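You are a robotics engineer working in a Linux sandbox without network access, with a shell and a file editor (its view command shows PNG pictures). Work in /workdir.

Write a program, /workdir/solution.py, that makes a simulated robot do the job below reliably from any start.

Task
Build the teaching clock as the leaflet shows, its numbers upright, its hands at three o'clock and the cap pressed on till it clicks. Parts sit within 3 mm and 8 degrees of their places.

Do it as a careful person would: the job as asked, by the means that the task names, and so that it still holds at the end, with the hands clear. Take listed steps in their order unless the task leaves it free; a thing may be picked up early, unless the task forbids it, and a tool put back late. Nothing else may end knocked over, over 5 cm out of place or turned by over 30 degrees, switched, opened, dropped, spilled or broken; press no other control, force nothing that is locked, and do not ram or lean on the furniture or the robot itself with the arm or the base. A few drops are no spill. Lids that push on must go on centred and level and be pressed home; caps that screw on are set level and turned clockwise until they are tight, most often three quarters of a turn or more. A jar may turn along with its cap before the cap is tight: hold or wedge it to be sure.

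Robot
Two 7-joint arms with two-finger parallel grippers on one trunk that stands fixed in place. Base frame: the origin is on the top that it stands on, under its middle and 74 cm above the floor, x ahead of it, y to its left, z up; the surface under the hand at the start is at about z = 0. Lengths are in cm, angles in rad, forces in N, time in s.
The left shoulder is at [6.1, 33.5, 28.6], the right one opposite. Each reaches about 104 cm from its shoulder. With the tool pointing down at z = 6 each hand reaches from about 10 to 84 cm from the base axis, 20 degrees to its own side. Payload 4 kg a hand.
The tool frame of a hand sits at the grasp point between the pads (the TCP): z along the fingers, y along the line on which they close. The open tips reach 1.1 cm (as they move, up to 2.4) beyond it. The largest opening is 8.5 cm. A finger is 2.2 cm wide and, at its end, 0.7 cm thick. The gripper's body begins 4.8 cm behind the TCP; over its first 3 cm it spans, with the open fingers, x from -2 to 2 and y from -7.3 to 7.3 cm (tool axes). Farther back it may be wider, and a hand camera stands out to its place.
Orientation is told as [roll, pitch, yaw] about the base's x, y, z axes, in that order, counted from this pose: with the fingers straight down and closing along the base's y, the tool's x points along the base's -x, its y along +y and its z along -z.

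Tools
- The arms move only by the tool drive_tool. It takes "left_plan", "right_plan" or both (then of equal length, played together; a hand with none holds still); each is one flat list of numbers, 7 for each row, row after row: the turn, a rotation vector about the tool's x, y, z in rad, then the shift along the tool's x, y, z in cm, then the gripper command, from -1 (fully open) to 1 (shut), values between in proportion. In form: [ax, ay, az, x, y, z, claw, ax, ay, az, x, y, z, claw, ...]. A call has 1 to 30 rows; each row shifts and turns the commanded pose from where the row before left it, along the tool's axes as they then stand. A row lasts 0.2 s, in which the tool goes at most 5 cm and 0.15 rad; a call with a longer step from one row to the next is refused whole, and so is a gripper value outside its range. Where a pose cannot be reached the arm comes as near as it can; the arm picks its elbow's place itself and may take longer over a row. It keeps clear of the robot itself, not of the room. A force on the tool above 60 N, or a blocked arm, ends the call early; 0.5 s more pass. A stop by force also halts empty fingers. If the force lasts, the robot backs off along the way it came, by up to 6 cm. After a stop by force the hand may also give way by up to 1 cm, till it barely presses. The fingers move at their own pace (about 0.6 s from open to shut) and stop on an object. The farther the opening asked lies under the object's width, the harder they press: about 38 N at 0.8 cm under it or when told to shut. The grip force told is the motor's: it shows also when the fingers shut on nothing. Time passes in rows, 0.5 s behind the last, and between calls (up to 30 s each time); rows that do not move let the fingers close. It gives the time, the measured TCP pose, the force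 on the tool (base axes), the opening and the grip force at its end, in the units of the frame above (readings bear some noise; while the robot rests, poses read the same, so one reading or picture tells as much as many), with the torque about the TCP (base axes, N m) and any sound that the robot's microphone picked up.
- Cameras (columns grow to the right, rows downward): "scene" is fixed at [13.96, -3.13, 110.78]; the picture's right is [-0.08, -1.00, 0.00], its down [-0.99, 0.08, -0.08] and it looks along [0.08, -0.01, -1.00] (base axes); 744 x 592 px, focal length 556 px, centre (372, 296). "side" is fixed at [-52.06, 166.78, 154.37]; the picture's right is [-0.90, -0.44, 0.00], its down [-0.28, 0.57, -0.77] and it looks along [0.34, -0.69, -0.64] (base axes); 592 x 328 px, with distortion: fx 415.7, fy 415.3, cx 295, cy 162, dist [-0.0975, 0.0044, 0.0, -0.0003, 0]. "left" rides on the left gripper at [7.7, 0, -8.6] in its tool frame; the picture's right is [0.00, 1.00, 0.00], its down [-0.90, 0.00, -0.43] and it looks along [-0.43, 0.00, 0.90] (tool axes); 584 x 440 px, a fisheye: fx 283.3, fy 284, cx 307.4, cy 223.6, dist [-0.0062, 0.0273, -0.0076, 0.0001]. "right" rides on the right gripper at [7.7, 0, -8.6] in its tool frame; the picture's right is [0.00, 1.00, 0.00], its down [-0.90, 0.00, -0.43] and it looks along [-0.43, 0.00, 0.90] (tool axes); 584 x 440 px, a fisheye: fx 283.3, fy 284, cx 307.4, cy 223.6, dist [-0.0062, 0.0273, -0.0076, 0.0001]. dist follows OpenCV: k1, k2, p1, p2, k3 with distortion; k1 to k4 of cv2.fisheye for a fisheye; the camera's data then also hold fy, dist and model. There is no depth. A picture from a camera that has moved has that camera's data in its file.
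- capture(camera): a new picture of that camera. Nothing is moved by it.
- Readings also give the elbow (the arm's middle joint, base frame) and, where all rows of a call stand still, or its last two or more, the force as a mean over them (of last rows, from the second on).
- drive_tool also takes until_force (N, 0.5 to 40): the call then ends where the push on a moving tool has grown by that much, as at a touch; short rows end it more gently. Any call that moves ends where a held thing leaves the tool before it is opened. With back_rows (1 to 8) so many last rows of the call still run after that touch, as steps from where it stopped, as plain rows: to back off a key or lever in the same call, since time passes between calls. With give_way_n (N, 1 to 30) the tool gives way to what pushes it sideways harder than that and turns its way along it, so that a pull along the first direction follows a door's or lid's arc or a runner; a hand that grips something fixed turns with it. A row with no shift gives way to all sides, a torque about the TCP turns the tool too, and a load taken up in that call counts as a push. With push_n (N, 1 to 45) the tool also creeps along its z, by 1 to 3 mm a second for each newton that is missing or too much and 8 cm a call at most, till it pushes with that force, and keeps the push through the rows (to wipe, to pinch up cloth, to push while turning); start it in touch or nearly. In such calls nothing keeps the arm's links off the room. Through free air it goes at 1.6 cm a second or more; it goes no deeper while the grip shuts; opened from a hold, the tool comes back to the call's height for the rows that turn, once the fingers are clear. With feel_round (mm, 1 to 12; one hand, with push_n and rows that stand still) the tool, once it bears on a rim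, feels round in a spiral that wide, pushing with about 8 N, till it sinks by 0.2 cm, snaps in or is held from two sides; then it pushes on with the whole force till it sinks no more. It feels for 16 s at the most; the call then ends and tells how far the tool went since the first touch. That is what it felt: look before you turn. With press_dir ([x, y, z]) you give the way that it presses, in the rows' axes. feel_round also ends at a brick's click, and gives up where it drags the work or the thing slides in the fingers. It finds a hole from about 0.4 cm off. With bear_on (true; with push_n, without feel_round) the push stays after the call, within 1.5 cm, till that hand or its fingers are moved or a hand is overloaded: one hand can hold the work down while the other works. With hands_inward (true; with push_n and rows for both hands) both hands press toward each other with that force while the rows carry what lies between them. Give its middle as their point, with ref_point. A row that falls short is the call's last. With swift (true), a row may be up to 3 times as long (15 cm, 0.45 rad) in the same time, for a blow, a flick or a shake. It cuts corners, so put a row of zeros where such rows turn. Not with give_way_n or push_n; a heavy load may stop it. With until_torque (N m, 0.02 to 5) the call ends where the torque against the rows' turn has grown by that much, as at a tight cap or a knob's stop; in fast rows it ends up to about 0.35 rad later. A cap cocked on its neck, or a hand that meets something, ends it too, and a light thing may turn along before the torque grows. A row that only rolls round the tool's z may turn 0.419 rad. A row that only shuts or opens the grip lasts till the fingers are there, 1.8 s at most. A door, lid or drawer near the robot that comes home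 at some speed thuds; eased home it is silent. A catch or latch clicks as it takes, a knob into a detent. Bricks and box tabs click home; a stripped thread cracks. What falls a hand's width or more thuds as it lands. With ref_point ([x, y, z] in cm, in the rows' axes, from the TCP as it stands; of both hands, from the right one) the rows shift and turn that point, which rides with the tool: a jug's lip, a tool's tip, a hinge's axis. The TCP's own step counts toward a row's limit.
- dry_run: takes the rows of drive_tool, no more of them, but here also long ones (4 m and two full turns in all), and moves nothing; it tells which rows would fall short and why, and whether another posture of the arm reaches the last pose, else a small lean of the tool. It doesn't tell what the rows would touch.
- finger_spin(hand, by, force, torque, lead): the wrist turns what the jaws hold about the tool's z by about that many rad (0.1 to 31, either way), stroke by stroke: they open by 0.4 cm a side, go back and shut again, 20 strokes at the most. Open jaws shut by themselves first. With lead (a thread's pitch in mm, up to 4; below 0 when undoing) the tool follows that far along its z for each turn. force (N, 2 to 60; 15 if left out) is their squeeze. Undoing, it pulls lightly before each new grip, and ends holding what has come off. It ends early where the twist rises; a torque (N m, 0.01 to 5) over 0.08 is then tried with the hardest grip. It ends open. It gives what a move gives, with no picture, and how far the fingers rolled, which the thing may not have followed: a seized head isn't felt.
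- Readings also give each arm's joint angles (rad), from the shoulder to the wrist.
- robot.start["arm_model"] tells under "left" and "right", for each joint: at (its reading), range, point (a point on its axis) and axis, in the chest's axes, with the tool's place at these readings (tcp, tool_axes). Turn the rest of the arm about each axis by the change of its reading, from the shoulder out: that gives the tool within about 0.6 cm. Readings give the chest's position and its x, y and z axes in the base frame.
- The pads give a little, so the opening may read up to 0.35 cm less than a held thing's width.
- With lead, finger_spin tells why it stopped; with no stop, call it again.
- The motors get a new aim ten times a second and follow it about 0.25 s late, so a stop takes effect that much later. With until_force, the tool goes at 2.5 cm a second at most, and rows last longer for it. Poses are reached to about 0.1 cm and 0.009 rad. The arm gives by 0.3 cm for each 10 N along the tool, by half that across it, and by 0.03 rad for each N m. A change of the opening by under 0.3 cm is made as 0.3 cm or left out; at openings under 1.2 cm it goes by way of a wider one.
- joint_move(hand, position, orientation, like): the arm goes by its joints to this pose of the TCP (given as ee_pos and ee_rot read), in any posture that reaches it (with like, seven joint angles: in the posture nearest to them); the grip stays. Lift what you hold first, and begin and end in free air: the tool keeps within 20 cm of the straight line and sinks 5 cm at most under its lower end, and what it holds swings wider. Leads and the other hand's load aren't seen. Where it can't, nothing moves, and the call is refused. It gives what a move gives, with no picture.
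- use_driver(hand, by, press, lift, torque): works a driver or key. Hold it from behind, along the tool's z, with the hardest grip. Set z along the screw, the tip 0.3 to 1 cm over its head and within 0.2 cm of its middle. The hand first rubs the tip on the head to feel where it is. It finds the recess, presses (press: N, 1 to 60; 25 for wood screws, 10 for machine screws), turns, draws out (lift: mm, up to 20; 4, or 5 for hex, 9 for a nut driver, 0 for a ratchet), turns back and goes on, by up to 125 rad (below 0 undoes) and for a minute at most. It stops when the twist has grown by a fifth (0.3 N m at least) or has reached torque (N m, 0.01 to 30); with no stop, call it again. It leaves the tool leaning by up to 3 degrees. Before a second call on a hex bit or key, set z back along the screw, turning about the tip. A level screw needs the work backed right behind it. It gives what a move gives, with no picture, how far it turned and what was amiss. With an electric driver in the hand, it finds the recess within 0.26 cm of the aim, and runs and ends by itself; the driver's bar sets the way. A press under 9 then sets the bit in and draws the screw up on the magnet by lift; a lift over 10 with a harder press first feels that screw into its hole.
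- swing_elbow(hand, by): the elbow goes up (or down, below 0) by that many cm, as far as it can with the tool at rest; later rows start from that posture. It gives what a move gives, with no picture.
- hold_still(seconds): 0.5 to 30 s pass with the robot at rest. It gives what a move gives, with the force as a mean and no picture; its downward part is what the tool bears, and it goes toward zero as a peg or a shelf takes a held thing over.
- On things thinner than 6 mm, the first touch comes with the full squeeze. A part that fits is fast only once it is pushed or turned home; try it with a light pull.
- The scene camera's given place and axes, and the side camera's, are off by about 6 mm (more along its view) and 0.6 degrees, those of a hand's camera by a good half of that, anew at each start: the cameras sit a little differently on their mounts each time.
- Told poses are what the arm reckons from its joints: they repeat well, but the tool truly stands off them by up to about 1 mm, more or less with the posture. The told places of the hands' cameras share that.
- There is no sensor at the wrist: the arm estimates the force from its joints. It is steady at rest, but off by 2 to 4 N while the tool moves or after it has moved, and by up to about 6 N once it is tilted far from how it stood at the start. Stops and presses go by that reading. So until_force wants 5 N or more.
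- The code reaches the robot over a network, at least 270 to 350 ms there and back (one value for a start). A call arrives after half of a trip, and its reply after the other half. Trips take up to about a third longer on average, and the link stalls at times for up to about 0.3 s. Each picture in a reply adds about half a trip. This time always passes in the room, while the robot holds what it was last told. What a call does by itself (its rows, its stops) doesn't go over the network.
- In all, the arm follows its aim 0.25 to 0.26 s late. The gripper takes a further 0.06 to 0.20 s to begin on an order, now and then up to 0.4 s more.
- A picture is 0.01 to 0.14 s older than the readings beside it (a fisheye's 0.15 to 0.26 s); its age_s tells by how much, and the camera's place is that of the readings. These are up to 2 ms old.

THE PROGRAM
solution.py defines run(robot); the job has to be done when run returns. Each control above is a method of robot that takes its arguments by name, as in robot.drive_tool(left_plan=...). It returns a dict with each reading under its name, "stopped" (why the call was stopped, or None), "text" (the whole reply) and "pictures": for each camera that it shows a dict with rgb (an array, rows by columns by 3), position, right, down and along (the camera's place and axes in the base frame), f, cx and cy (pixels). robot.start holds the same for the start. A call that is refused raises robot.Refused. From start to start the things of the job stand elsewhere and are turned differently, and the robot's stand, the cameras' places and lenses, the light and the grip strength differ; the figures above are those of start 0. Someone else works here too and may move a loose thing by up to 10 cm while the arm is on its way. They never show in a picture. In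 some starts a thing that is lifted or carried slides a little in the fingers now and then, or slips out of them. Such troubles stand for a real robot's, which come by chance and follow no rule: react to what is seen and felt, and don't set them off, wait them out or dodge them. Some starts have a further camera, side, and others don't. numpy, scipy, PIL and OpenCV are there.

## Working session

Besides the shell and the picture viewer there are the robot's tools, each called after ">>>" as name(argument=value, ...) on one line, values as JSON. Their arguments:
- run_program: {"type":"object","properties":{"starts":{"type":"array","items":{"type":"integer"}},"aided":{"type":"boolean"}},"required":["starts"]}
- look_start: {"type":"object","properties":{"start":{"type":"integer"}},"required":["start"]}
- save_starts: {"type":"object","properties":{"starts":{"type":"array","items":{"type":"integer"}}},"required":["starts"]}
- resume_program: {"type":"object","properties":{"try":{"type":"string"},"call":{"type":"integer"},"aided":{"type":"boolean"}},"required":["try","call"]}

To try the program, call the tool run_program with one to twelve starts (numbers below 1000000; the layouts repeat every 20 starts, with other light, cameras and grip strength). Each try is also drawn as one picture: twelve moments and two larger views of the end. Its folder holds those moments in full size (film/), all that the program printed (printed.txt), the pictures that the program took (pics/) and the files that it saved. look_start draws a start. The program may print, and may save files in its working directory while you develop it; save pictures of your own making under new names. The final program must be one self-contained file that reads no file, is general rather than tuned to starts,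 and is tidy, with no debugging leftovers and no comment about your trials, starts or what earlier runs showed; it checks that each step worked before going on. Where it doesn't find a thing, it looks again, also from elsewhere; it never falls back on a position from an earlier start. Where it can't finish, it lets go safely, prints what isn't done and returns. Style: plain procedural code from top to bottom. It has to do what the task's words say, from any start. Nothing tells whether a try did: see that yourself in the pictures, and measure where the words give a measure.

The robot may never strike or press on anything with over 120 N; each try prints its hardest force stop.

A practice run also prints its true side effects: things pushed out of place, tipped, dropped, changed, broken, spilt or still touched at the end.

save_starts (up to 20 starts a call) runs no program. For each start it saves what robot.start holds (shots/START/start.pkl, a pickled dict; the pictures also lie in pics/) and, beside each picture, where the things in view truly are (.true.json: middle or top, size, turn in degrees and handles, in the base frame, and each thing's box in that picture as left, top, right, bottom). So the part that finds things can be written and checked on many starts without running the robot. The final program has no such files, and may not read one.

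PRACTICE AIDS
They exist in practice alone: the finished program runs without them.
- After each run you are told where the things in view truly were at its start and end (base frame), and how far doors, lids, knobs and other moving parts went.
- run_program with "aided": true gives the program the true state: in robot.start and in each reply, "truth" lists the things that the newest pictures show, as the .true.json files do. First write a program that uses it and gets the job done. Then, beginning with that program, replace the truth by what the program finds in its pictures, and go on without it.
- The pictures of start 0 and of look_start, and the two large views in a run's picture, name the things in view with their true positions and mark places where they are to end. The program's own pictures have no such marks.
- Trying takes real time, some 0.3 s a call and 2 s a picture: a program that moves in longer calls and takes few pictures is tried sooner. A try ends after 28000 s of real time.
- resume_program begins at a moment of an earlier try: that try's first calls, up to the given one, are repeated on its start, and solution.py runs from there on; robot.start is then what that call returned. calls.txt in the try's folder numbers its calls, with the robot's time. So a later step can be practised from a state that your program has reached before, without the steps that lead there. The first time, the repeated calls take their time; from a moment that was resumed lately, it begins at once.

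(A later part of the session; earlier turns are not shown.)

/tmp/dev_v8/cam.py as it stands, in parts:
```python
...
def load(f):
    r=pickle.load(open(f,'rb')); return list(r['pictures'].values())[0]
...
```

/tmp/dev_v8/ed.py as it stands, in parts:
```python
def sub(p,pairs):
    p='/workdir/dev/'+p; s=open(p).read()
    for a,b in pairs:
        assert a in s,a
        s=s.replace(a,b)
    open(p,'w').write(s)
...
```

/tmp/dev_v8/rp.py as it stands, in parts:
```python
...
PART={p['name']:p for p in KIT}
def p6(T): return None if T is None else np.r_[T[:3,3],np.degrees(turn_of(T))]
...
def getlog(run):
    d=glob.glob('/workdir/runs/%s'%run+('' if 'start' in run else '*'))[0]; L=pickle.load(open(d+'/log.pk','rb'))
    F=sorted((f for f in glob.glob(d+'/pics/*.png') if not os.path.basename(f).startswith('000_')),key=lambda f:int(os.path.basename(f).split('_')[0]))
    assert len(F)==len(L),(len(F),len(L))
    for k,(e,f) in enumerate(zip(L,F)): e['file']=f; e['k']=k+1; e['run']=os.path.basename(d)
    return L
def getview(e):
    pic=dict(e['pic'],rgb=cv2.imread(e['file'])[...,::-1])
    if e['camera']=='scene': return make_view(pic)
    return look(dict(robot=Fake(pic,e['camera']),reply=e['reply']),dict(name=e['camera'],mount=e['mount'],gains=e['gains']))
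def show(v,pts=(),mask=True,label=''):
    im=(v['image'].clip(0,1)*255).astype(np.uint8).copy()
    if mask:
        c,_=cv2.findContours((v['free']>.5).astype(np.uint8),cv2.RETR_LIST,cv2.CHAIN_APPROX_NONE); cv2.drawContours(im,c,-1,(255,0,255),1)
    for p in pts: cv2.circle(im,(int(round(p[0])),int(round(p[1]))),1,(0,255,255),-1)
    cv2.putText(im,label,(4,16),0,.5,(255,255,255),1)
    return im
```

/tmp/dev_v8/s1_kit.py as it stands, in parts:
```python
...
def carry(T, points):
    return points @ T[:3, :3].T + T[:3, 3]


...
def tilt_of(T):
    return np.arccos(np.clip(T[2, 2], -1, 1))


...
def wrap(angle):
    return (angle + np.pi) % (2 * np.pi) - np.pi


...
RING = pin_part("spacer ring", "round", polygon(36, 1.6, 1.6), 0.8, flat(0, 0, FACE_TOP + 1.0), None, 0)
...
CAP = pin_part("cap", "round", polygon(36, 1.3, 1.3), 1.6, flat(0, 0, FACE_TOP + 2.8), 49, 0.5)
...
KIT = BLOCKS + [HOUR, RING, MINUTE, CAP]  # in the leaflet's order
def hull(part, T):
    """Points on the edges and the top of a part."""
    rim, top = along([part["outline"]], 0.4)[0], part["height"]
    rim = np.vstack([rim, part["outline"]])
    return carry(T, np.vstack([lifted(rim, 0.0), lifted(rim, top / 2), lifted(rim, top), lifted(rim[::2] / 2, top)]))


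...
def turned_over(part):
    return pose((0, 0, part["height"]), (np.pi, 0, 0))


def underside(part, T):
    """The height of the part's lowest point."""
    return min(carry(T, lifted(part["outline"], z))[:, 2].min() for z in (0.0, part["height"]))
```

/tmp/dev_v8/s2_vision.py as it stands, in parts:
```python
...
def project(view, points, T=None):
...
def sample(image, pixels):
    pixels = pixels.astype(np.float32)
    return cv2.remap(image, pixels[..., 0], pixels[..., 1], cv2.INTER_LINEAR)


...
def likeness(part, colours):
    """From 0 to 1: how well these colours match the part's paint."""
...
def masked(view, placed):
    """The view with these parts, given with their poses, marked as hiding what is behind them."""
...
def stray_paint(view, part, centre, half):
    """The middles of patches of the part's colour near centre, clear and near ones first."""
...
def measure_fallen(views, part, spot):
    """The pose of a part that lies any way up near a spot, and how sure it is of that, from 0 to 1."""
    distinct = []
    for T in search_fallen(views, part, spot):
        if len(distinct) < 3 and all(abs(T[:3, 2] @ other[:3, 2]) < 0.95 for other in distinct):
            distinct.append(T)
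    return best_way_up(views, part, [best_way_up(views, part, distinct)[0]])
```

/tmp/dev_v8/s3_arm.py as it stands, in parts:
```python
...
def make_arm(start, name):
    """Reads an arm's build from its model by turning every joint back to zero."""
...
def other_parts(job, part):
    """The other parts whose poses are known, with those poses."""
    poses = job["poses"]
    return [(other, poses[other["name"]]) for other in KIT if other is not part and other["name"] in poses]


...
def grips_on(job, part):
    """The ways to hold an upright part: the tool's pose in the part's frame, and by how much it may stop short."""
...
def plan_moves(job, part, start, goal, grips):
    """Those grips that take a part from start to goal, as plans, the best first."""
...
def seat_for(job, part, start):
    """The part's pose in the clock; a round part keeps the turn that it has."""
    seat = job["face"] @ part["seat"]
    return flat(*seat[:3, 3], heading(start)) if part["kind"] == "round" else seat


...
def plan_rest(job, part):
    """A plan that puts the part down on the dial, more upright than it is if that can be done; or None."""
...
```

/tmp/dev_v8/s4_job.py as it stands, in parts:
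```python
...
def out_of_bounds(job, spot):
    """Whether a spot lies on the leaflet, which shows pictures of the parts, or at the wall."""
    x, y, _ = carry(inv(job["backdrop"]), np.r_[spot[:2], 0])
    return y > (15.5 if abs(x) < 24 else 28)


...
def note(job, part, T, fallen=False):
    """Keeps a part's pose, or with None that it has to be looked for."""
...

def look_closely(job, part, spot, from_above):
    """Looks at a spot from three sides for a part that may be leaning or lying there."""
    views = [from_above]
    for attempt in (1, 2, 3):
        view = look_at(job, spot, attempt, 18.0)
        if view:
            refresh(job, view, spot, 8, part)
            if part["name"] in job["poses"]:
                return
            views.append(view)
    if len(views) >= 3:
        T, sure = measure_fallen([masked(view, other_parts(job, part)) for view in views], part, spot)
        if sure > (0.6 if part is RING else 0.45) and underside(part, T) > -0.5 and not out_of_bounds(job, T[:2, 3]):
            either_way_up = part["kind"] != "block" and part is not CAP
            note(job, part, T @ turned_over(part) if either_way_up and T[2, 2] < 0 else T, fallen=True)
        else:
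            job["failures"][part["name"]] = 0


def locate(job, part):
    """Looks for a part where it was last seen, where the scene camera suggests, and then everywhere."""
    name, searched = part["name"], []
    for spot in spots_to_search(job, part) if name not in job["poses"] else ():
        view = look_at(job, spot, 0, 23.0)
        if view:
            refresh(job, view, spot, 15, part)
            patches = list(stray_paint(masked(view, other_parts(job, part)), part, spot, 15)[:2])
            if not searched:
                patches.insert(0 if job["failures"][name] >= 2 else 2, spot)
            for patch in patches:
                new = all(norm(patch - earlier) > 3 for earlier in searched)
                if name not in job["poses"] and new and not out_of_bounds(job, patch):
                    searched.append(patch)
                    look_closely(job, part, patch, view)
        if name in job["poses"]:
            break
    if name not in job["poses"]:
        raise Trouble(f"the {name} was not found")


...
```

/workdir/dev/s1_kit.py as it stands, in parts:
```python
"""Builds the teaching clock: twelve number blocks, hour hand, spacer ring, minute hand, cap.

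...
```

```bash
cd /workdir; sed -n 100,230p dev/s2_vision.py; cat dev/hooks.py dev/drop.py dev/rp.py dev/ed.py dev/ev.sh dev/lg.sh
```

```text
    a, b, c = left[rows, k], middle[rows, k], right[rows, k]
    return s[k] + np.clip((a - c) / (a - 2 * b + c - 1e-9), -1, 1) / 4, b * (merit[rows, k] > 0)


def edge_errors(view, edges, T, camera=None):
    """Weighted distances in pixels between model points at pose T and the edges found for them."""
    shift = project(view, carry(T, edges["points"]), camera) - edges["pixels"]
    return (shift * edges["normals"]).sum(1) * edges["weights"]


def pixels_per_cm(view, point):
    return view["focal"][0] / norm(point - view["T"][:3, 3])


def masked(view, placed):
    """The view with these parts, given with their poses, marked as hiding what is behind them."""
    free = view["free"].copy()
    for part, T in placed:
        for z in np.linspace(0, part["height"], 6):
            loop = [np.round(project(view, carry(T, lifted(part["outline"], z)))).astype(np.int32)]
            cv2.fillPoly(free, loop, 0)
            cv2.polylines(free, loop, True, 0, 3)
    return dict(view, free=free)


# ---------------------------------------------------------------- seeing the face

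def search_face(view, centre, half, yaws):
    """The face's rough pose and its score, from its two rims and then its pockets."""
    scale = 4
    grid, colours, _ = plan_view(view, flat(*centre, FACE_TOP), half + FACE_RADIUS, scale)
    value = cv2.blur(colours.min(2), (7 * scale, 7 * scale))
    cells = np.argwhere((abs(grid).max(2) <= half) & (value > 0.25))[:, ::-1]
    if not len(cells):
        return None, 0.0
    field = edge_field(colours)
    rims = along([polygon(90, r, r) for r in (DIAL_RADIUS, FACE_RADIUS)], 1.0)
    scores, _ = match_outline(field, scale, cells, *rims, np.zeros(1))
    best = cells[scores.argmax()]
    pockets = along([b["outline"] * 1.03 + b["seat"][:2, 3] for b in BLOCKS], 0.4)
    near = cells[abs(cells - best).max(1) <= 2]
    fits, yaws = match_outline(field, scale, near, *pockets, yaws)
    x, y = grid[best[1], best[0]] + centre
    return flat(x, y, 0, yaws[fits.argmax()]), scores.max()


def face_edges(view, face, reach):
    """Finds the dial's rim and ticks and the face's outer rim within reach (cm) of their expected places."""
    rim, minutes, hours = polygon(120, 1, 1, 1.5), polygon(60, 1, 1), polygon(12, 1, 1)
    ticks = np.vstack([hours * 6.8, hours * 7.1, hours * 7.4] + [minutes * 7.3, minutes * 7.45] * (reach < 0.3))
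    outer = rim[rim @ carry(inv(face), view["T"][:3, 3])[:2] < FACE_RADIUS]
    points = np.vstack([lifted(rim * DIAL_RADIUS, FACE_TOP), lifted(ticks, FACE_TOP),
                        lifted(outer * (FACE_RADIUS - BEVEL / 2), FACE_TOP - BEVEL / 2)])
    kind = np.repeat([0, 1, 2], [len(rim), len(ticks), len(outer)])
    across = lifted(np.vstack([rim, unit(ticks)[:, ::-1] * [-1, 1], outer]), 0.0) @ face[:3, :3].T
    reach = max(reach * pixels_per_cm(view, face[:3, 3]), 1.5)
    pixels, normals, offsets, colours, free = cross_sections(
        view, carry(face, points), np.cross(across, face[:3, 2]), across, reach)
    light = colours.mean(2)
    pale = colours[..., 2] - 0.5 * colours[..., 0]
    blueness = colours[..., 2] / (colours[..., 0] + 0.01)
    white_to_wood = np.clip(np.roll(blueness, 4, 1) - np.roll(blueness, -4, 1), 0, 0.1) * 10
    white_to_wood *= np.minimum(np.roll(blueness, 4, 1) > 0.7, np.roll(light, -4, 1) > 0.4 * light)
    sides = np.minimum(np.roll(light, 4, 1), np.roll(light, -4, 1)) + 0.01
    response = np.choose(kind[:, None], [-np.gradient(pale, axis=1) / (light + 0.05) * white_to_wood * 3,
                                         (1 - light / sides) * (blueness > 0.7) * (sides > 0.15),
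                                         contrast(colours) / (light + 0.3)])
    offset, height = peaks(response, offsets, reach)
    weights = np.clip(height / 0.12, 0, 1) * (height > 0.04) * np.where(kind == 2, 0.6, 1.0)
    return dict(points=points[free], normals=normals[free], weights=weights[free],
                pixels=(pixels + normals * offset[:, None])[free])


def on_the_hour(view, face):
    """The face's pose, turned by up to half an hour if its hours do not lie on the long ticks."""
    pixels = project(view, carry(face, lifted(np.stack([polygon(360, r, r) for r in (6.7, 6.85, 7.0)]), FACE_TOP)))
    light = np.where(sample(view["free"], pixels) > 0.5, sample(view["image"], pixels).mean(2), 0)
    sides = np.minimum(np.roll(light, 3, 1), np.roll(light, -3, 1))
    darkness = np.clip(1 - light / (sides + 0.01), 0, 0.5) * (sides > 0.15) * (light > 0)
    votes = darkness.min(0).reshape(12, 30).sum(0)
    votes[0] = 1.5 * votes[0] + 0.5
    return face @ flat(0, 0, 0, np.radians((votes.argmax() + 15) % 30 - 15))


def fit_face(view, face, play=0.1):
    """Fits the face's pose to its edges; play is the doubt about that pose, in cm.

    Gives the pose, or None if too few edges agree with it, and the edges that do.
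    """
    start, x = face, np.zeros(6)
    stiffness = 0.3 / (play * np.array([5, 5, 1, 0.04, 0.04, 0.05]))
    for reach in (min(0.1 + 4 * play, 1.0), 0.4, 0.25, 0.15):
        if reach == 0.15:
            face = on_the_hour(view, face)
            x[3:] = turn_of(inv(start) @ face)
        edges = face_edges(view, face, reach)
        x = least_squares(lambda x: np.r_[edge_errors(view, edges, start @ pose(x[:3], x[3:])), x * stiffness],
                          x, loss="cauchy", f_scale=0.3 + reach * 2, x_scale=[1, 1, 1, 0.1, 0.1, 0.1]).x
        face = start @ pose(x[:3], x[3:])
    close = abs(edge_errors(view, edges, face)) < 0.7 * edges["weights"]
    agreed = close.sum() >= max(20, 0.35 * len(close)) and abs(x[5]) < 0.25
    return face if agreed else None, {key: value[close] for key, value in edges.items()}


def calibrate(views, face):
    """The camera's offset on its mount, the face's pose, and by how many cm the views of the dial disagree."""
    seen = [(view, fit_face(view, face, play=0.5)[1]) for view in views]

    def errors(x):
        mount, moved = pose(x[:3], x[3:6]), face @ flat(*x[6:10])
        rows = [x[:3], x[3:6] * 50, x[8:9] * 5]
        for (view, edges), slack in zip(seen, x[10:].reshape(-1, 6)):
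            rows += [edge_errors(view, edges, moved, view["told"] @ mount @ pose(slack[:3], slack[3:])),
                     slack[:3] * 10, slack[3:] * 250]
        return np.concatenate(rows)

    x = least_squares(errors, np.zeros(10 + 6 * len(seen)), x_scale="jac").x
    return pose(x[:3], x[3:6]), face @ flat(*x[6:10]), norm(x[10:].reshape(-1, 6)[:, :3], axis=1).max()


def white_gains(views, face):
    """Colour gains that make the dial's white neutral."""
    spots = carry(face, lifted(np.stack([polygon(60, r, r) for r in (2.5, 3.5, 4.3, 6.3)]), FACE_TOP))
    colours = np.vstack([sample(v["image"], project(v, spots)).reshape(-1, 3) for v in views])
    white = colours[(colours.max(1) < 0.96) & (colours.min(1) > np.maximum(0.35, 0.65 * colours.max(1)))]
    if len(white) < 20:
        return 1.0
    tint = np.median(white / white.mean(1, keepdims=True), 0)
    return tint ** -0.7




# ================================================================ dev hooks
import pickle, time, sys, traceback
np.set_printoptions(precision=2, suppress=True, linewidth=200)
LOG = []
DEV = dict(n=0, truth={}, job=None)
NAMES = ['square','oval','triangle','diamond','pentagon','trapezium','oblong','octagon','half-round','slanted','hexagon','round','hour','spacer','minute','cap']
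def _p6(T): return None if T is None else np.r_[T[:3,3], np.degrees(turn_of(T))]
class _Robot:
    def __init__(s, r): s.r = r; s.start = r.start; s.Refused = r.Refused
    def __getattr__(s, k):
        f = getattr(s.r, k)
        def g(**kw):
            DEV['n'] += 1
            who = '<'.join(fr.name for fr in traceback.extract_stack()[-2:-8:-1] if fr.name not in ('drive','w','_run','run','<module>'))
            try: r = f(**kw)
            except s.r.Refused as e:
                DEV['n'] -= 1; print('   REFUSED', k, who, e); raise
            if k == 'capture':
                job = DEV['job']; c = kw['camera']; arm = [a for a in job['arms'] if a['name'] == c] if job else []
                LOG.append(dict(n=DEV['n'], camera=c, who=who, truth=r.get('truth'), reply={a: b for a, b in job['reply'].items() if a not in ('pictures','truth','arm_model')} if job else None,
                    pic={a: b for a, b in r['pictures'][c].items() if a != 'rgb'}, mount=arm[0]['mount'] if arm else np.eye(4), gains=arm[0]['gains'] if arm else 1.0,
                    face=job and job['face'], poses=job and dict(job['poses']), part=DEV.get('part')))
                print(f"  #{DEV['n']} PIC{len(LOG)} {c} {who}")
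            elif k == 'dry_run':
                if 'short' in r['text']: print(f"  #{DEV['n']} dry", r['text'][:300])
            else:
                h = kw.get('hand') or ('left' if 'left_plan' in kw else 'right')
                extra = {a: b for a, b in r.items() if not a.startswith(('left','right','chest','truth','pictures','text','time','stopped'))}
                print(f"  #{DEV['n']} t{r['time_s']:.0f} {k[:5]} {h[0]} {who[:34]}", np.array(r[h+'_ee_pos']), 'F', np.array(r[h+'_wrist_force']), 'gap', r[h+'_finger_gap'], r[h+'_gripper_force'], *([np.array(r[h+'_joint angles'])] if k == 'joint_move' else []), r['stopped'] or '', extra or '')
                if DEV.get('text') or 'click' in r['text'] or 'thud' in r['text']: print('     TEXT', r['text'][:260].replace('\n', ' | '), '...', r['text'][-200:].replace('\n', ' | '))
            return r
        return g
def _wrap(name, show):
    f = globals().get(name)
    if f is None: return
    def w(*a, **k):
        if a and isinstance(a[0], dict) and 'robot' in a[0]: DEV['job'] = a[0]
        if name == 'install': DEV['part'] = a[1]['name']; print('=====', a[1]['name'])
        r = f(*a, **k); show(r, *a, **k); return r
    globals()[name] = w
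_wrap('install', lambda *a: 0)
_wrap('look', lambda *a: 0)
_wrap('find_face', lambda r, job, *a: print('FACE', _p6(job['face'])))
_wrap('scene_view', lambda *a: 0)
_wrap('calibrate_camera', lambda r, job, arm: print('CAL', arm['name'], _p6(arm['mount']), arm['gains'], _p6(job['face'])))
def _pl(p): return p and (p['side'][1][0], p['side'][2], float(p['way'][3]), int(p['swivel']), round(float(p['cost']), 2), round(float(p['opening'] - p['width']), 2))
def _pm(r, job, part, s, g, grips):
    if traceback.extract_stack()[-3].name == 'install': print('  plan', part['name'], _p6(s), len(r), [_pl(p) for p in r[:2]])
_wrap('plan_moves', _pm)
_wrap('plan_rest', lambda r, job, part: print('  REST', part['name'], _p6(job['poses'][part['name']]), _pl(r), r and (r['way'][4:], _p6(r['goal'])[:3], round(np.degrees(tilt_of(r['goal']))))))
_wrap('pick', lambda r, *a: print('  pick', 'ok' if r is not None else 'FAILED'))
_wrap('sight_hold', lambda r, view, part, tool, hold: print('  held', _p6(inv(hold) @ r)))
_wrap('seated_pose', lambda r, job, view, part: print('  seated', part['name'], r is not None and _p6(inv(job['face'] @ part['seat']) @ r)[5].round(1)))
_wrap('insert', lambda r, *a: print('  insert', r[0]))
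_wrap('calibrate', lambda r, *a: print('  discord', round(r[2], 3)))
_wrap('inspect', lambda r, *a: print('  inspect', r))
_wrap('stray_paint', lambda r, view, part, *a: print('    paint', part['name'], r[:3].round(1).tolist()))
def _mf(r, views, part, spot):
    print('  FALLEN', part['name'], _p6(r[0]), 'tilt', np.degrees(tilt_of(r[0])).round(), round(r[1], 2)); LOG[-1].setdefault('fallen', []).append((part['name'], spot, len(views), r))
_wrap('measure_fallen', _mf)
def _fp(r, view, part, start, doubt, sunk=0.0, **k):
    who = traceback.extract_stack()[-3].name
    if who in ('sight_hold', 'seated_pose'):
        if who == 'seated_pose' or doubt[2] < .1: print('    fit', who, _p6(inv(start) @ r[0]), np.round(r[1:], 2)); LOG[-1].setdefault('fits', []).append((who, part['name'], start, r))
_wrap('fit_part', _fp)
def _ff(r, view, face, *a, **k):
    if r[0] is None or 'insert' in [f.name for f in traceback.extract_stack()]: print('    face', None if r[0] is None else _p6(inv(face) @ r[0]), len(r[1]['points']))
_wrap('fit_face', _ff)
def _rf(r, job, view, spot, half, target):
    old = LOG[-1]['poses']
    print('    saw', target['name'], _p6(job['poses'].get(target['name'])), {k: str(_p6(v)[[0,1,2,5]]) for k, v in job['poses'].items() if k not in old or norm(old[k][:3,3]-v[:3,3]) > .35})
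_wrap('refresh', _rf)
_run = run
def run(robot):
    try: _run(_Robot(robot))
    finally:
        pickle.dump(LOG, open('log.pk', 'wb')); print('cpu', time.process_time()); print(' ' * 1500)
# dev only: opens the fingers once on each part's way, to exercise the recovery code
_rng = np.random.default_rng(int(time.time()) % 1000 + __import__('os').getpid())
_dropped = set()
_transport, _install, _look = transport, install, look
def transport(job, part, plan, hold, goal):
    if part['name'] in _dropped or traceback.extract_stack()[-2].name != 'put_in': return _transport(job, part, plan, hold, goal)
    _dropped.add(part['name']); arm = plan['arm']
    path = [T @ inv(hold) for T in route(job, part, tcp(job, arm) @ hold, goal)]
    rows = rows_along(aim_of(job, arm), path, arm['gap'], 3.0)[:27]
    k = int(_rng.integers(0, len(rows)))
    rows[k:, 6] = 1 - 2 * min(plan['width'] + 1.2, 8.5) / FULL_GAP
    rows = np.vstack([rows, np.tile(np.r_[np.zeros(6), rows[-1, 6]], (3, 1))])[:k + 4]
    job['reply'] = job['robot'].drive_tool(**{arm['name'] + '_plan': rows.ravel().tolist()}); arm['aim'] = None
    print('  DROP', part['name'], k, len(rows), _p6(tcp(job, arm) @ hold)); DEV['fresh'] = True
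    return False
_holds = holds
def holds(job, plan): return _holds(job, plan) and not DEV.get('fresh')
def look(job, arm):
    v = _look(job, arm); DEV['fresh'] = False
    if DEV.get('part') in _dropped:
        n = NAMES[[p['name'] for p in KIT].index(DEV['part'])]
        t = [(t['centre'], t['yaw'], t['tilt'], t['foot_top_z']) for t in LOG[-1]['truth'] or [] if t['name'].startswith(n)]
        if t and t != DEV.get('lastt'): print('  TRUTH', DEV['part'], t[0]); DEV['lastt'] = t
    return v
_given=set()
def install(job, part):
    try: _install(job, part)
    except Trouble as e: print('  GIVEUP', e); job['done'].add(part['name']); _given.add(part['name'])
_inspect = inspect
def inspect(job):
    job['done'] -= _given
    r = _inspect(job); job['done'] |= _given
    return r
# a weak first push on the cap, and hands first put on askew
_push_down, _insert, _seat_for, _askew = push_down, insert, seat_for, set()
def push_down(job, arm, force, rows, **k): _push_down(job, arm, 2 if DEV.get('part') == 'cap' else force, rows, **k)
def insert(job, part, plan, hold):
    DEV['askew'] = part['kind'] == 'hand' and part['name'] not in _askew
    r = _insert(job, part, plan, hold); DEV['askew'] = False
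    if r[0]: _askew.add(part['name'])
    return r
def seat_for(job, part, start):
    return _seat_for(job, part, start) @ flat(0, 0, 0, 0.3 if DEV.get('askew') else 0)
_dropped |= {p['name'] for p in KIT if _rng.random() < (0.45 if p['kind'] == 'block' else 0.3) and p['name'] not in ('block 3',)}
exec(open('/workdir/dev/tv.py').read()); exec(open('/workdir/dev/s3_arm.py').read()); exec(open('/workdir/dev/s4_job.py').read())
import os
PART={p['name']:p for p in KIT}
def p6(T): return None if T is None else np.r_[T[:3,3],np.degrees(turn_of(T))]
class Fake:
    def __init__(s,pic,c): s.d={'pictures':{c:pic}}
    def capture(s,camera): return s.d
def getlog(run):
    d=glob.glob('/workdir/runs/%s'%run+('' if 'start' in run else '*'))[0]; L=pickle.load(open(d+'/log.pk','rb'))
    F=sorted((f for f in glob.glob(d+'/pics/*.png') if not os.path.basename(f).startswith('000_')),key=lambda f:int(os.path.basename(f).split('_')[0]))
    assert len(F)==len(L),(len(F),len(L))
    for k,(e,f) in enumerate(zip(L,F)): e['file']=f; e['k']=k+1; e['run']=os.path.basename(d)
    return L
def getview(e):
    pic=dict(e['pic'],rgb=cv2.imread(e['file'])[...,::-1])
    if e['camera']=='scene': return make_view(pic)
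    return look(dict(robot=Fake(pic,e['camera']),reply=e['reply']),dict(name=e['camera'],mount=e['mount'],gains=e['gains']))
def show(v,pts=(),mask=True,label=''):
    im=(v['image'].clip(0,1)*255).astype(np.uint8).copy()
    if mask:
        c,_=cv2.findContours((v['free']>.5).astype(np.uint8),cv2.RETR_LIST,cv2.CHAIN_APPROX_NONE); cv2.drawContours(im,c,-1,(255,0,255),1)
    for p in pts: cv2.circle(im,(int(round(p[0])),int(round(p[1]))),1,(0,255,255),-1)
    cv2.putText(im,label,(4,16),0,.5,(255,255,255),1)
    return im

def sub(p,pairs):
    p='/workdir/dev/'+p; s=open(p).read()
    for a,b in pairs:
        assert a in s,a
        s=s.replace(a,b)
    open(p,'w').write(s)
def cut(p,a,b,new):
    p='/workdir/dev/'+p; s=open(p).read(); i=s.index(a); j=s.index(b,i) if b else len(s); open(p,'w').write(s[:i]+new+s[j:])
#!/bin/sh
# ev.sh RUN : notable events only
for d in /workdir/runs/$1*; do echo "## $(basename $d)"; grep -E "^=====|stopped|FAILED|FALLEN|REST|FACE|face None|REFUSED|heard|insert False|seated .* False|inspect False|Stopped|Traceback|leant|short" $d/printed.txt | awk '/^=====/{h=$0;next}{if(h){print h;h=""};print}' | sed 's/; the commanded pose.*tool got//; s/; the commanded pose is now the measured one//; s/<install//; s/<put_in//; s/stopped in row [0-9]* ([a-z]* hand)://; s/the force on the tool changed by as much as was asked/FORCE/; s/it sank and bears again, or is held from two sides/SANK/; s/the [a-z]* tool went since the first touch/went/; s/  */ /g' | cut -c1-${2:-150}; done
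#!/bin/sh
# lg.sh RUN 'part regex' [lines] [skip]
sed -n "/===== $2\$/,\$p" /workdir/runs/$1/printed.txt | grep -v "travel<\|^    face\|    fit \|  paint \|seated .* False" | sed 's/; the commanded pose.*tool got//; s/; the commanded pose is now the measured one//; s/<install//g; s/look<look/look/; s/the force on the tool changed by as much as was asked/FORCE/; s/stopped in row [0-9]* ([a-z]* hand)://; s/ t[0-9]* drive//; s/{.*}//; s/  */ /g' | cut -c1-150 | tail -n +${4:-1} | head -${3:-30}
```

```bash
cd /workdir; ls runs | tail -12; grep -n "===== cap" -A60 runs/021_start7/printed.txt | grep -v "travel<" | cut -c1-190 | head -60
```

```text
017_start38
017_start39
017_start50
017_start51
018_start34
019_start51
020_start38
021_start10
021_start15
021_start3
021_start7
021_start9
1555:===== cap
1556-  plan cap [ 36.08 -14.28   0.4    0.     0.     0.  ] 315 [('r', 16, 0.15, 0, -1.43, 1.31), ('r', 18, 0.15, 0, -1.36, 1.22)]
1560-  #880 PIC158 right look<look<pick<put_in
1561-    saw cap [ 36.11 -14.24   0.4    0.     0.     0.  ] {}
1562-  #882 t1978 drive r pick<put_in<install [ 36.29 -14.12   3.31] F [-0.3 -0.9  1.7] gap 3.96 0.0  
1563-  #883 t1979 drive r set_gap<pick<put_in<install [ 36.39 -14.11   3.35] F [ 0.  -0.8  1.4] gap 2.59 42.8  
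1564-  pick ok
1565-  #884 t1982 drive r transport<put_in<install<install<b [27.13  7.11  9.53] F [ 0.  -1.5  0.4] gap 3.74 0.1  
1566-  DROP cap 10 14 [26.84  6.97  6.58 -0.08  0.02  0.01]
1567-  #885 t1984 drive r set_gap<let_go<put_in<install [27.13  7.11  9.53] F [-0.1 -1.5  0.7] gap 3.35 0.1  
1568-  #886 t1986 drive r let_go<put_in<install<install [27.09  7.13 12.53] F [ 0.  -0.2 -0.1] gap 3.35 0.1  
1573-  #891 PIC159 left look<look<look_down<look_at<locate
1574-    fit seated_pose [-0.39 -0.09 -0.    0.   -0.    0.  ] [0.28 0.5 ]
1575-    fit seated_pose [-0.33 -0.06  0.    0.   -0.    0.  ] [0.29 0.5 ]
1576-  seated cap False
1577-    saw cap None {}
1578-    paint cap []
1581-  #894 PIC160 left look<look<look_down<look_at<look_closely
1582-    fit seated_pose [-0.15  0.08  0.   -0.    0.    0.  ] [0.14 0.5 ]
1583-    fit seated_pose [ 0.25  0.22  0.   -0.01 -0.   -0.  ] [0.19 0.5 ]
1584-  seated cap False
1585-    saw cap None {}
1589-  #898 PIC161 left look<look<look_down<look_at<look_closely
1590-    fit seated_pose [ 0.46 -0.01 -0.    0.    0.   -0.  ] [0.26 0.5 ]
1591-    fit seated_pose [ 0.05  0.14 -0.    0.   -0.    0.  ] [0.17 0.5 ]
1592-  seated cap False
1593-    saw cap None {}
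1597-  #902 PIC162 left look<look<look_down<look_at<look_closely
1598-    fit seated_pose [ 0.06 -0.03 -0.   -0.   -0.    0.  ] [0.09 0.5 ]
1599-    fit seated_pose [-0.06 -0.07  0.   -0.    0.   -0.  ] [0.1 0.5]
1600-  seated cap False
1601-    saw cap None {}
1602-  FALLEN cap [  27.35    5.63    6.75 -140.67  -54.35    8.95] tilt 150.0 0.0
1605-  #905 PIC163 scene scene_view<spots_to_search<locate<install
1608-  #908 PIC164 right look<look<look_down<look_at<locate
1609-    face None 0
1610-    face None 0
1611-  seated cap False
1612-    saw cap None {}
1613-    paint cap [[25.5, -61.6], [32.5, -71.6], [35.5, -58.6]]
```

```bash
cd /workdir; cat > /tmp/t30.py <<'E'
exec(open('/workdir/dev/rp.py').read())
L=getlog('021_start7')
ims=[]
for k in (159,160,161,162):
    e=L[k-1]; v=getview(e); f=e['face']
    c=project(v,carry(f,np.array([[0,0,6.0]])))[0].astype(int)
    im=show(v,project(v,carry(f,np.array([[0,0,5.8],[0,0,4.8]]))))
    im=np.pad(im,((80,80),(80,80),(0,0)))[c[1]:c[1]+160,c[0]:c[0]+160]
    ims.append(cv2.resize(im,None,fx=2.5,fy=2.5))
    print(k,[ (t['name'],t['centre'],t['tilt'],t['foot_top_z']) for t in e['truth'] if t['name'].startswith('cap')], p6(f))
    print(stray_paint(masked(v,[(PART[n],T) for n,T in e['poses'].items() if n!='cap']),CAP,f[:2,3],15))
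    print(stray_paint(v,CAP,f[:2,3],15))
cv2.imwrite('/tmp/o.png',np.hstack(ims)[...,::-1])
E
python3 /tmp/t30.py
```

```text
159 [] [ 26.833   7.029   0.      0.      0.    -89.995]
[]
[[26.833  5.779]
 [26.583 -4.221]]
160 [] [ 26.833   7.029   0.      0.      0.    -89.995]
[[27.833  2.029]
 [28.083  2.029]
 [28.333  2.029]
 [28.583  2.029]]
[[26.833  2.529]
 [26.583 -4.971]]
161 [] [ 26.833   7.029   0.      0.      0.    -89.995]
[[21.583 21.779]]
[[24.083  8.029]
 [26.083 -3.971]
 [21.583 21.779]]
162 [] [ 26.833   7.029   0.      0.      0.    -89.995]
[]
[[29.583  8.529]
 [27.083 -3.971]]
```

View /tmp/o.png

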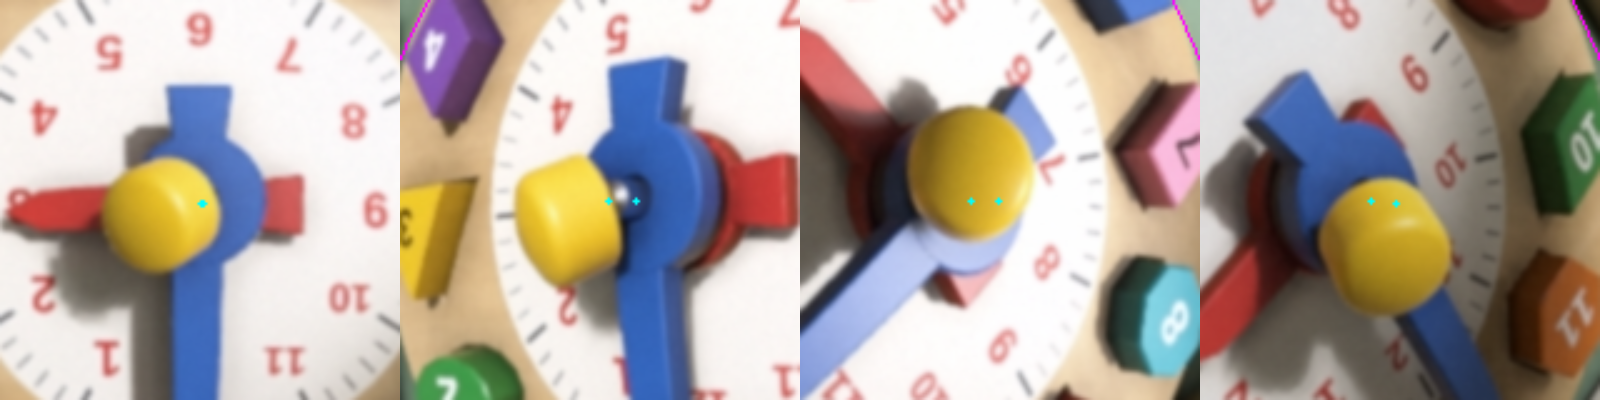

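```bash
cd /workdir; cat > /tmp/t31.py <<'E'
exec(open('/workdir/dev/rp.py').read())
L=getlog('021_start7')
es=[L[k-1] for k in (159,160,161,162)]; vs=[getview(e) for e in es]; e=es[0]; f=e['face']
alike=[(PART[n],T) for n,T in e['poses'].items() if n!='cap' and PART[n]['hue']==CAP['hue']]
print(stray_paint(masked(vs[0],alike),CAP,f[:2,3],15))
for spot in (f[:2,3],np.array([26.83,5.78])):
    T,sure=measure_fallen([masked(v,alike) for v in vs],CAP,spot)
    print(p6(T),sure,np.degrees(tilt_of(T)),underside(CAP,T))
ims=[]
for v in vs:
    c=project(v,carry(f,np.array([[0,0,6.0]])))[0].astype(int)
    im=show(v,project(v,hull(CAP,T)))
    im=np.pad(im,((80,80),(80,80),(0,0)))[c[1]:c[1]+160,c[0]:c[0]+160]
    ims.append(cv2.resize(im,None,fx=2.5,fy=2.5))
cv2.imwrite('/tmp/o.png',np.hstack(ims)[...,::-1])
import pickle
st=pickle.load(open('/workdir/shots/7/start.pkl','rb'))
job=dict(robot=None,reply=e['reply'],arms=[make_arm(st,n) for n in ('left','right')],face=f,backdrop=f,poses=dict(e['poses'],cap=T),last_seen={},fallen={'cap'},carried={'cap'},done=set(),failures=defaultdict(float),bumps=[],used=[],set_aside=set(),sounds='')
goal=seat_for(job,CAP,T)
pl=plan_moves(job,CAP,T,goal,grips_on(job,CAP)); print(len(pl),[(p['way'],round(p['cost'],2)) for p in pl[:3]])
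r=plan_rest(job,CAP); print(r and (r['way'],p6(r['goal'])))
E
python3 /tmp/t31.py
```

```text
[[26.833  5.779]]
[ 26.96    6.343   5.459  17.929  31.256 -53.864] 0.9171779141104295 34.66984749455332 4.7203911143364365
[26.953  6.342  5.46  30.934 16.224 10.094] 0.9233128834355828 34.883426084188585 4.717436546062014
289 [(('cap', 'left', 5, np.float64(0.15)), np.float64(-0.17)), (('cap', 'left', 3, np.float64(0.15)), np.float64(0.2)), (('cap', 'right', 5, np.float64(0.15)), np.float64(0.25))]
(('cap', 'left', 2, 0.25, 0.2), array([ 23.298,   3.493,   2.   ,   0.   ,   0.   , 100.418]))
```

View /tmp/o.png

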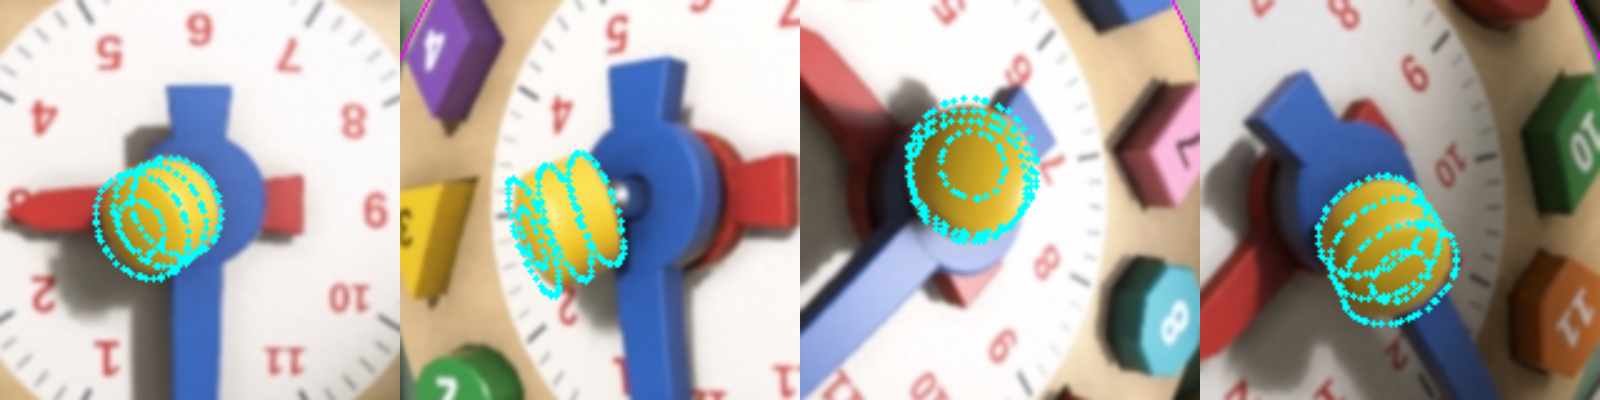

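```bash
cd /workdir; cat > /tmp/t32.py <<'E'
exec(open('/workdir/dev/rp.py').read())
from multiprocessing import Pool
NAMES = ['square','oval','triangle','diamond','pentagon','trapezium','oblong','octagon','half-round','slanted','hexagon','round','hour','spacer','minute','cap']
def alike(part,placed): return [(o,T) for o,T in placed if part['hue'] is None or o['hue'] is not None and abs(wrap(np.radians(o['hue']-part['hue'])))<0.7]
cases=[]
for d in sorted(glob.glob('/workdir/runs/0[12][1356]_start*')):
    run=os.path.basename(d)
    try: L=getlog(run)
    except Exception as ex: continue
    for e in L:
        for name,spot,n,r in e.get('fallen',[]):
            if r[1]<=0.45 and name!='spacer ring':
                k=e['k']; idx=list(range(k-n+1,k))
                j=idx[0]-1
                while 'look_closely' in L[j]['who']: j-=1
                cases.append((run,name,spot,[L[i] for i in [j]+idx],r[1]))
print(len(cases))
def one(c):
    run,name,spot,es,s0=c; part=PART[name]; vs=[getview(e) for e in es]
    placed=[(PART[n],T) for n,T in es[-1]['poses'].items() if n!=name]
    T,sure=measure_fallen([masked(v,alike(part,placed)) for v in vs],part,spot)
    paint=np.mean([likeness(part,sample(v['image'],project(v,hull(part,T))[None])).mean() for v in vs])
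    nm=NAMES[[p['name'] for p in KIT].index(name)]
    t=[t for e in es for t in e['truth'] or [] if t['name'].startswith(nm)]
    mid=carry(T,np.array([0,0,part['height']/2]))
    return run,es[-1]['k'],name,round(s0,2),round(sure,2),round(float(paint),2),mid.round(1),t and (t[0]['centre'],round(norm(np.array(t[0]['centre'])[:2]-mid[:2]),1))
with Pool(os.cpu_count()) as p:
    for r in p.imap(one,cases):
        if r[4]>0.35: print(*r,flush=True)
E
nproc; OMP_NUM_THREADS=1 timeout 570 python3 /tmp/t32.py
```

```text
2
30
011_start3 18 block 5 0.4 0.41 0.29 [40.9  7.1  1.3] ([26.2, 48.4, 1.6], np.float64(43.9))
013_start19 227 cap 0.35 0.36 0.45 [ 22.9 -58.1   0.5] []
013_start19 231 cap 0.37 0.36 0.45 [ 44.3 -61.2   6.4] []
016_start15 252 minute hand 0.41 0.79 0.62 [32.4  3.   4.7] ([34.8, 3.7, 3.9], np.float64(2.5))
016_start3 170 block 12 0.38 0.38 0.6 [36.9 15.   3. ] ([34.3, 34.2, 1.6], np.float64(19.4))
016_start9 237 minute hand 0.35 0.93 0.69 [21.8  7.8  4.6] ([24.3, 7.4, 3.9], np.float64(2.5))
016_start9 240 minute hand 0.43 0.87 0.69 [21.8  7.8  4.6] ([24.3, 7.4, 3.9], np.float64(2.5))
021_start7 162 cap 0.0 0.9 0.58 [27.2  6.   6.1] []
```

```bash
cd /workdir; cat > /tmp/e1.py <<'E'
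exec(open('/workdir/dev/ed.py').read())
sub('s4_job.py',[
('''def look_closely(job, part, spot, from_above):''',
'''def lookalikes(job, part):
    """The other parts whose paint could be taken for this one's, with their poses."""
    return [(other, T) for other, T in other_parts(job, part) if part["hue"] is None
            or other["hue"] is not None and abs(wrap(np.radians(other["hue"] - part["hue"]))) < 0.7]


def look_closely(job, part, spot, from_above):'''),
('''    if len(views) >= 3:
        T, sure = measure_fallen([masked(view, other_parts(job, part)) for view in views], part, spot)
        if sure > (0.6 if part is RING else 0.45) and underside(part, T) > -0.5 and not out_of_bounds(job, T[:2, 3]):
            either_way_up = part["kind"] != "block" and part is not CAP
            note(job, part, T @ turned_over(part) if either_way_up and T[2, 2] < 0 else T, fallen=True)
        else:
            job["failures"][part["name"]] = 0
''',
'''    if len(views) < 3:
        return
    among_others, on_top = (other_parts(job, part), 0.6 if part is RING else 0.45), (lookalikes(job, part), 0.7)
    for hiding, needed in (among_others, on_top):
        T, sure = measure_fallen([masked(view, hiding) for view in views], part, spot)
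        if sure > needed and underside(part, T) > -0.5 and not out_of_bounds(job, T[:2, 3]):
            either_way_up = part["kind"] != "block" and part is not CAP
            return note(job, part, T @ turned_over(part) if either_way_up and T[2, 2] < 0 else T, fallen=True)
    job["failures"][part["name"]] = 0
'''),
('stray_paint(masked(view, other_parts(job, part)), part, spot, 15)','stray_paint(masked(view, lookalikes(job, part)), part, spot, 15)'),
])
E
python3 /tmp/e1.py; cat > /tmp/t33.py <<'E'
exec(open('/workdir/dev/rp.py').read())
NAMES = ['square','oval','triangle','diamond','pentagon','trapezium','oblong','octagon','half-round','slanted','hexagon','round','hour','spacer','minute','cap']
res=[]
for d in sorted(glob.glob('/workdir/runs/0[12][16]_start*')):
    run=os.path.basename(d)
    if run.startswith('011'): continue
    try: L=getlog(run)
    except Exception: continue
    for e in L:
        if e['who'].endswith('look_at<locate') and e['part'] and e['part'] not in e['poses'] and e['part']!='cap':
            part=PART[e['part']]; nm=NAMES[[p['name'] for p in KIT].index(e['part'])]
            t=[t for t in e['truth'] or [] if t['name'].startswith(nm)]
            if not t: continue
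            v=getview(e); job=dict(poses=e['poses']); c=np.array(t[0]['centre'][:2])
            ray=v['T'][:3,2]; spot=(v['T'][:3,3]+ray*(1-v['T'][2,3])/ray[2])[:2]
            if norm(spot-c)>13: continue
            out=[]
            for hide in (other_parts(job,part),lookalikes(job,part)):
                P=stray_paint(masked(v,hide),part,spot,15)[:2]
                k=[i for i,p in enumerate(P) if norm(p-c)<4]
                out.append(k[0] if k else 9)
            res.append(out)
            if out[0]!=out[1]: print(run,e['k'],e['part'],out)
res=np.array(res); print(len(res),(res==0).sum(0),(res==1).sum(0),(res==9).sum(0))
E
python3 /tmp/t33.py
```

```text
016_start15 262 minute hand [0, 1]
016_start15 264 minute hand [0, 1]
016_start15 286 minute hand [0, 9]
016_start15 288 minute hand [0, 9]
016_start15 290 minute hand [0, 1]
016_start15 292 minute hand [0, 1]
016_start15 294 minute hand [0, 9]
016_start15 296 minute hand [0, 9]
016_start15 298 minute hand [0, 9]
016_start15 300 minute hand [0, 9]
016_start15 302 minute hand [0, 9]
016_start15 304 minute hand [0, 9]
016_start15 307 minute hand [0, 1]
016_start15 311 minute hand [0, 1]
016_start15 313 minute hand [0, 9]
016_start15 315 minute hand [0, 9]
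016_start15 317 minute hand [0, 9]
016_start15 319 minute hand [0, 1]
016_start15 321 minute hand [0, 1]
016_start15 323 minute hand [0, 9]
016_start15 325 minute hand [0, 9]
016_start15 327 minute hand [0, 1]
016_start15 329 minute hand [0, 1]
016_start3 194 minute hand [0, 9]
016_start4 133 minute hand [0, 1]
016_start7 207 hour hand [0, 1]
016_start7 209 hour hand [0, 1]
016_start9 243 minute hand [0, 1]
348 [334 306] [ 3 17] [11 25]
```

```bash
cd /workdir; cat > /tmp/e2.py <<'E'
exec(open('/workdir/dev/ed.py').read())
sub('s4_job.py',[('stray_paint(masked(view, lookalikes(job, part)), part, spot, 15)','stray_paint(masked(view, other_parts(job, part)), part, spot, 15)')])
E
python3 /tmp/e2.py; ls runs/018_start34 runs/020_start38 | head -20; ls /tmp/*.py | tail -40 | tr '\n' ' '; grep -l "resume\|robot.start" /tmp/*.py dev/*.py 2>/dev/null; sed -n 880,890p runs/021_start7/calls.txt | cut -c1-160
```

```text
runs/018_start34:
calls.txt
film
film.png
printed.txt
solution.py

runs/020_start38:
calls.txt
film
film.png
printed.txt
solution.py
/tmp/a.py /tmp/b.py /tmp/e.py /tmp/e1.py /tmp/e2.py /tmp/smoke.py /tmp/smoke2.py /tmp/t1.py /tmp/t10.py /tmp/t11.py /tmp/t12.py /tmp/t13.py /tmp/t14.py /tmp/t15.py /tmp/t2.py /tmp/t20.py /tmp/t21.py /tmp/t22.py /tmp/t23.py /tmp/t24.py /tmp/t25.py /tmp/t26.py /tmp/t27.py /tmp/t28.py /tmp/t29.py /tmp/t3.py /tmp/t30.py /tmp/t31.py /tmp/t32.py /tmp/t33.py /tmp/t34.py /tmp/t35.py /tmp/t36.py /tmp/t37.py /tmp/t4.py /tmp/t5.py /tmp/t6.py /tmp/t7.py /tmp/t8.py /tmp/t9.py dev/s4_job.py
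880 1973.6 s capture
881 1974.2 s dry_run
882 1977.5 s drive_tool
883 1978.9 s drive_tool
884 1982.5 s drive_tool
885 1984.2 s drive_tool
886 1985.7 s drive_tool
887 1986.9 s drive_tool
888 1992.7 s joint_move
889 1997.5 s joint_move
890 1998.5 s drive_tool
```

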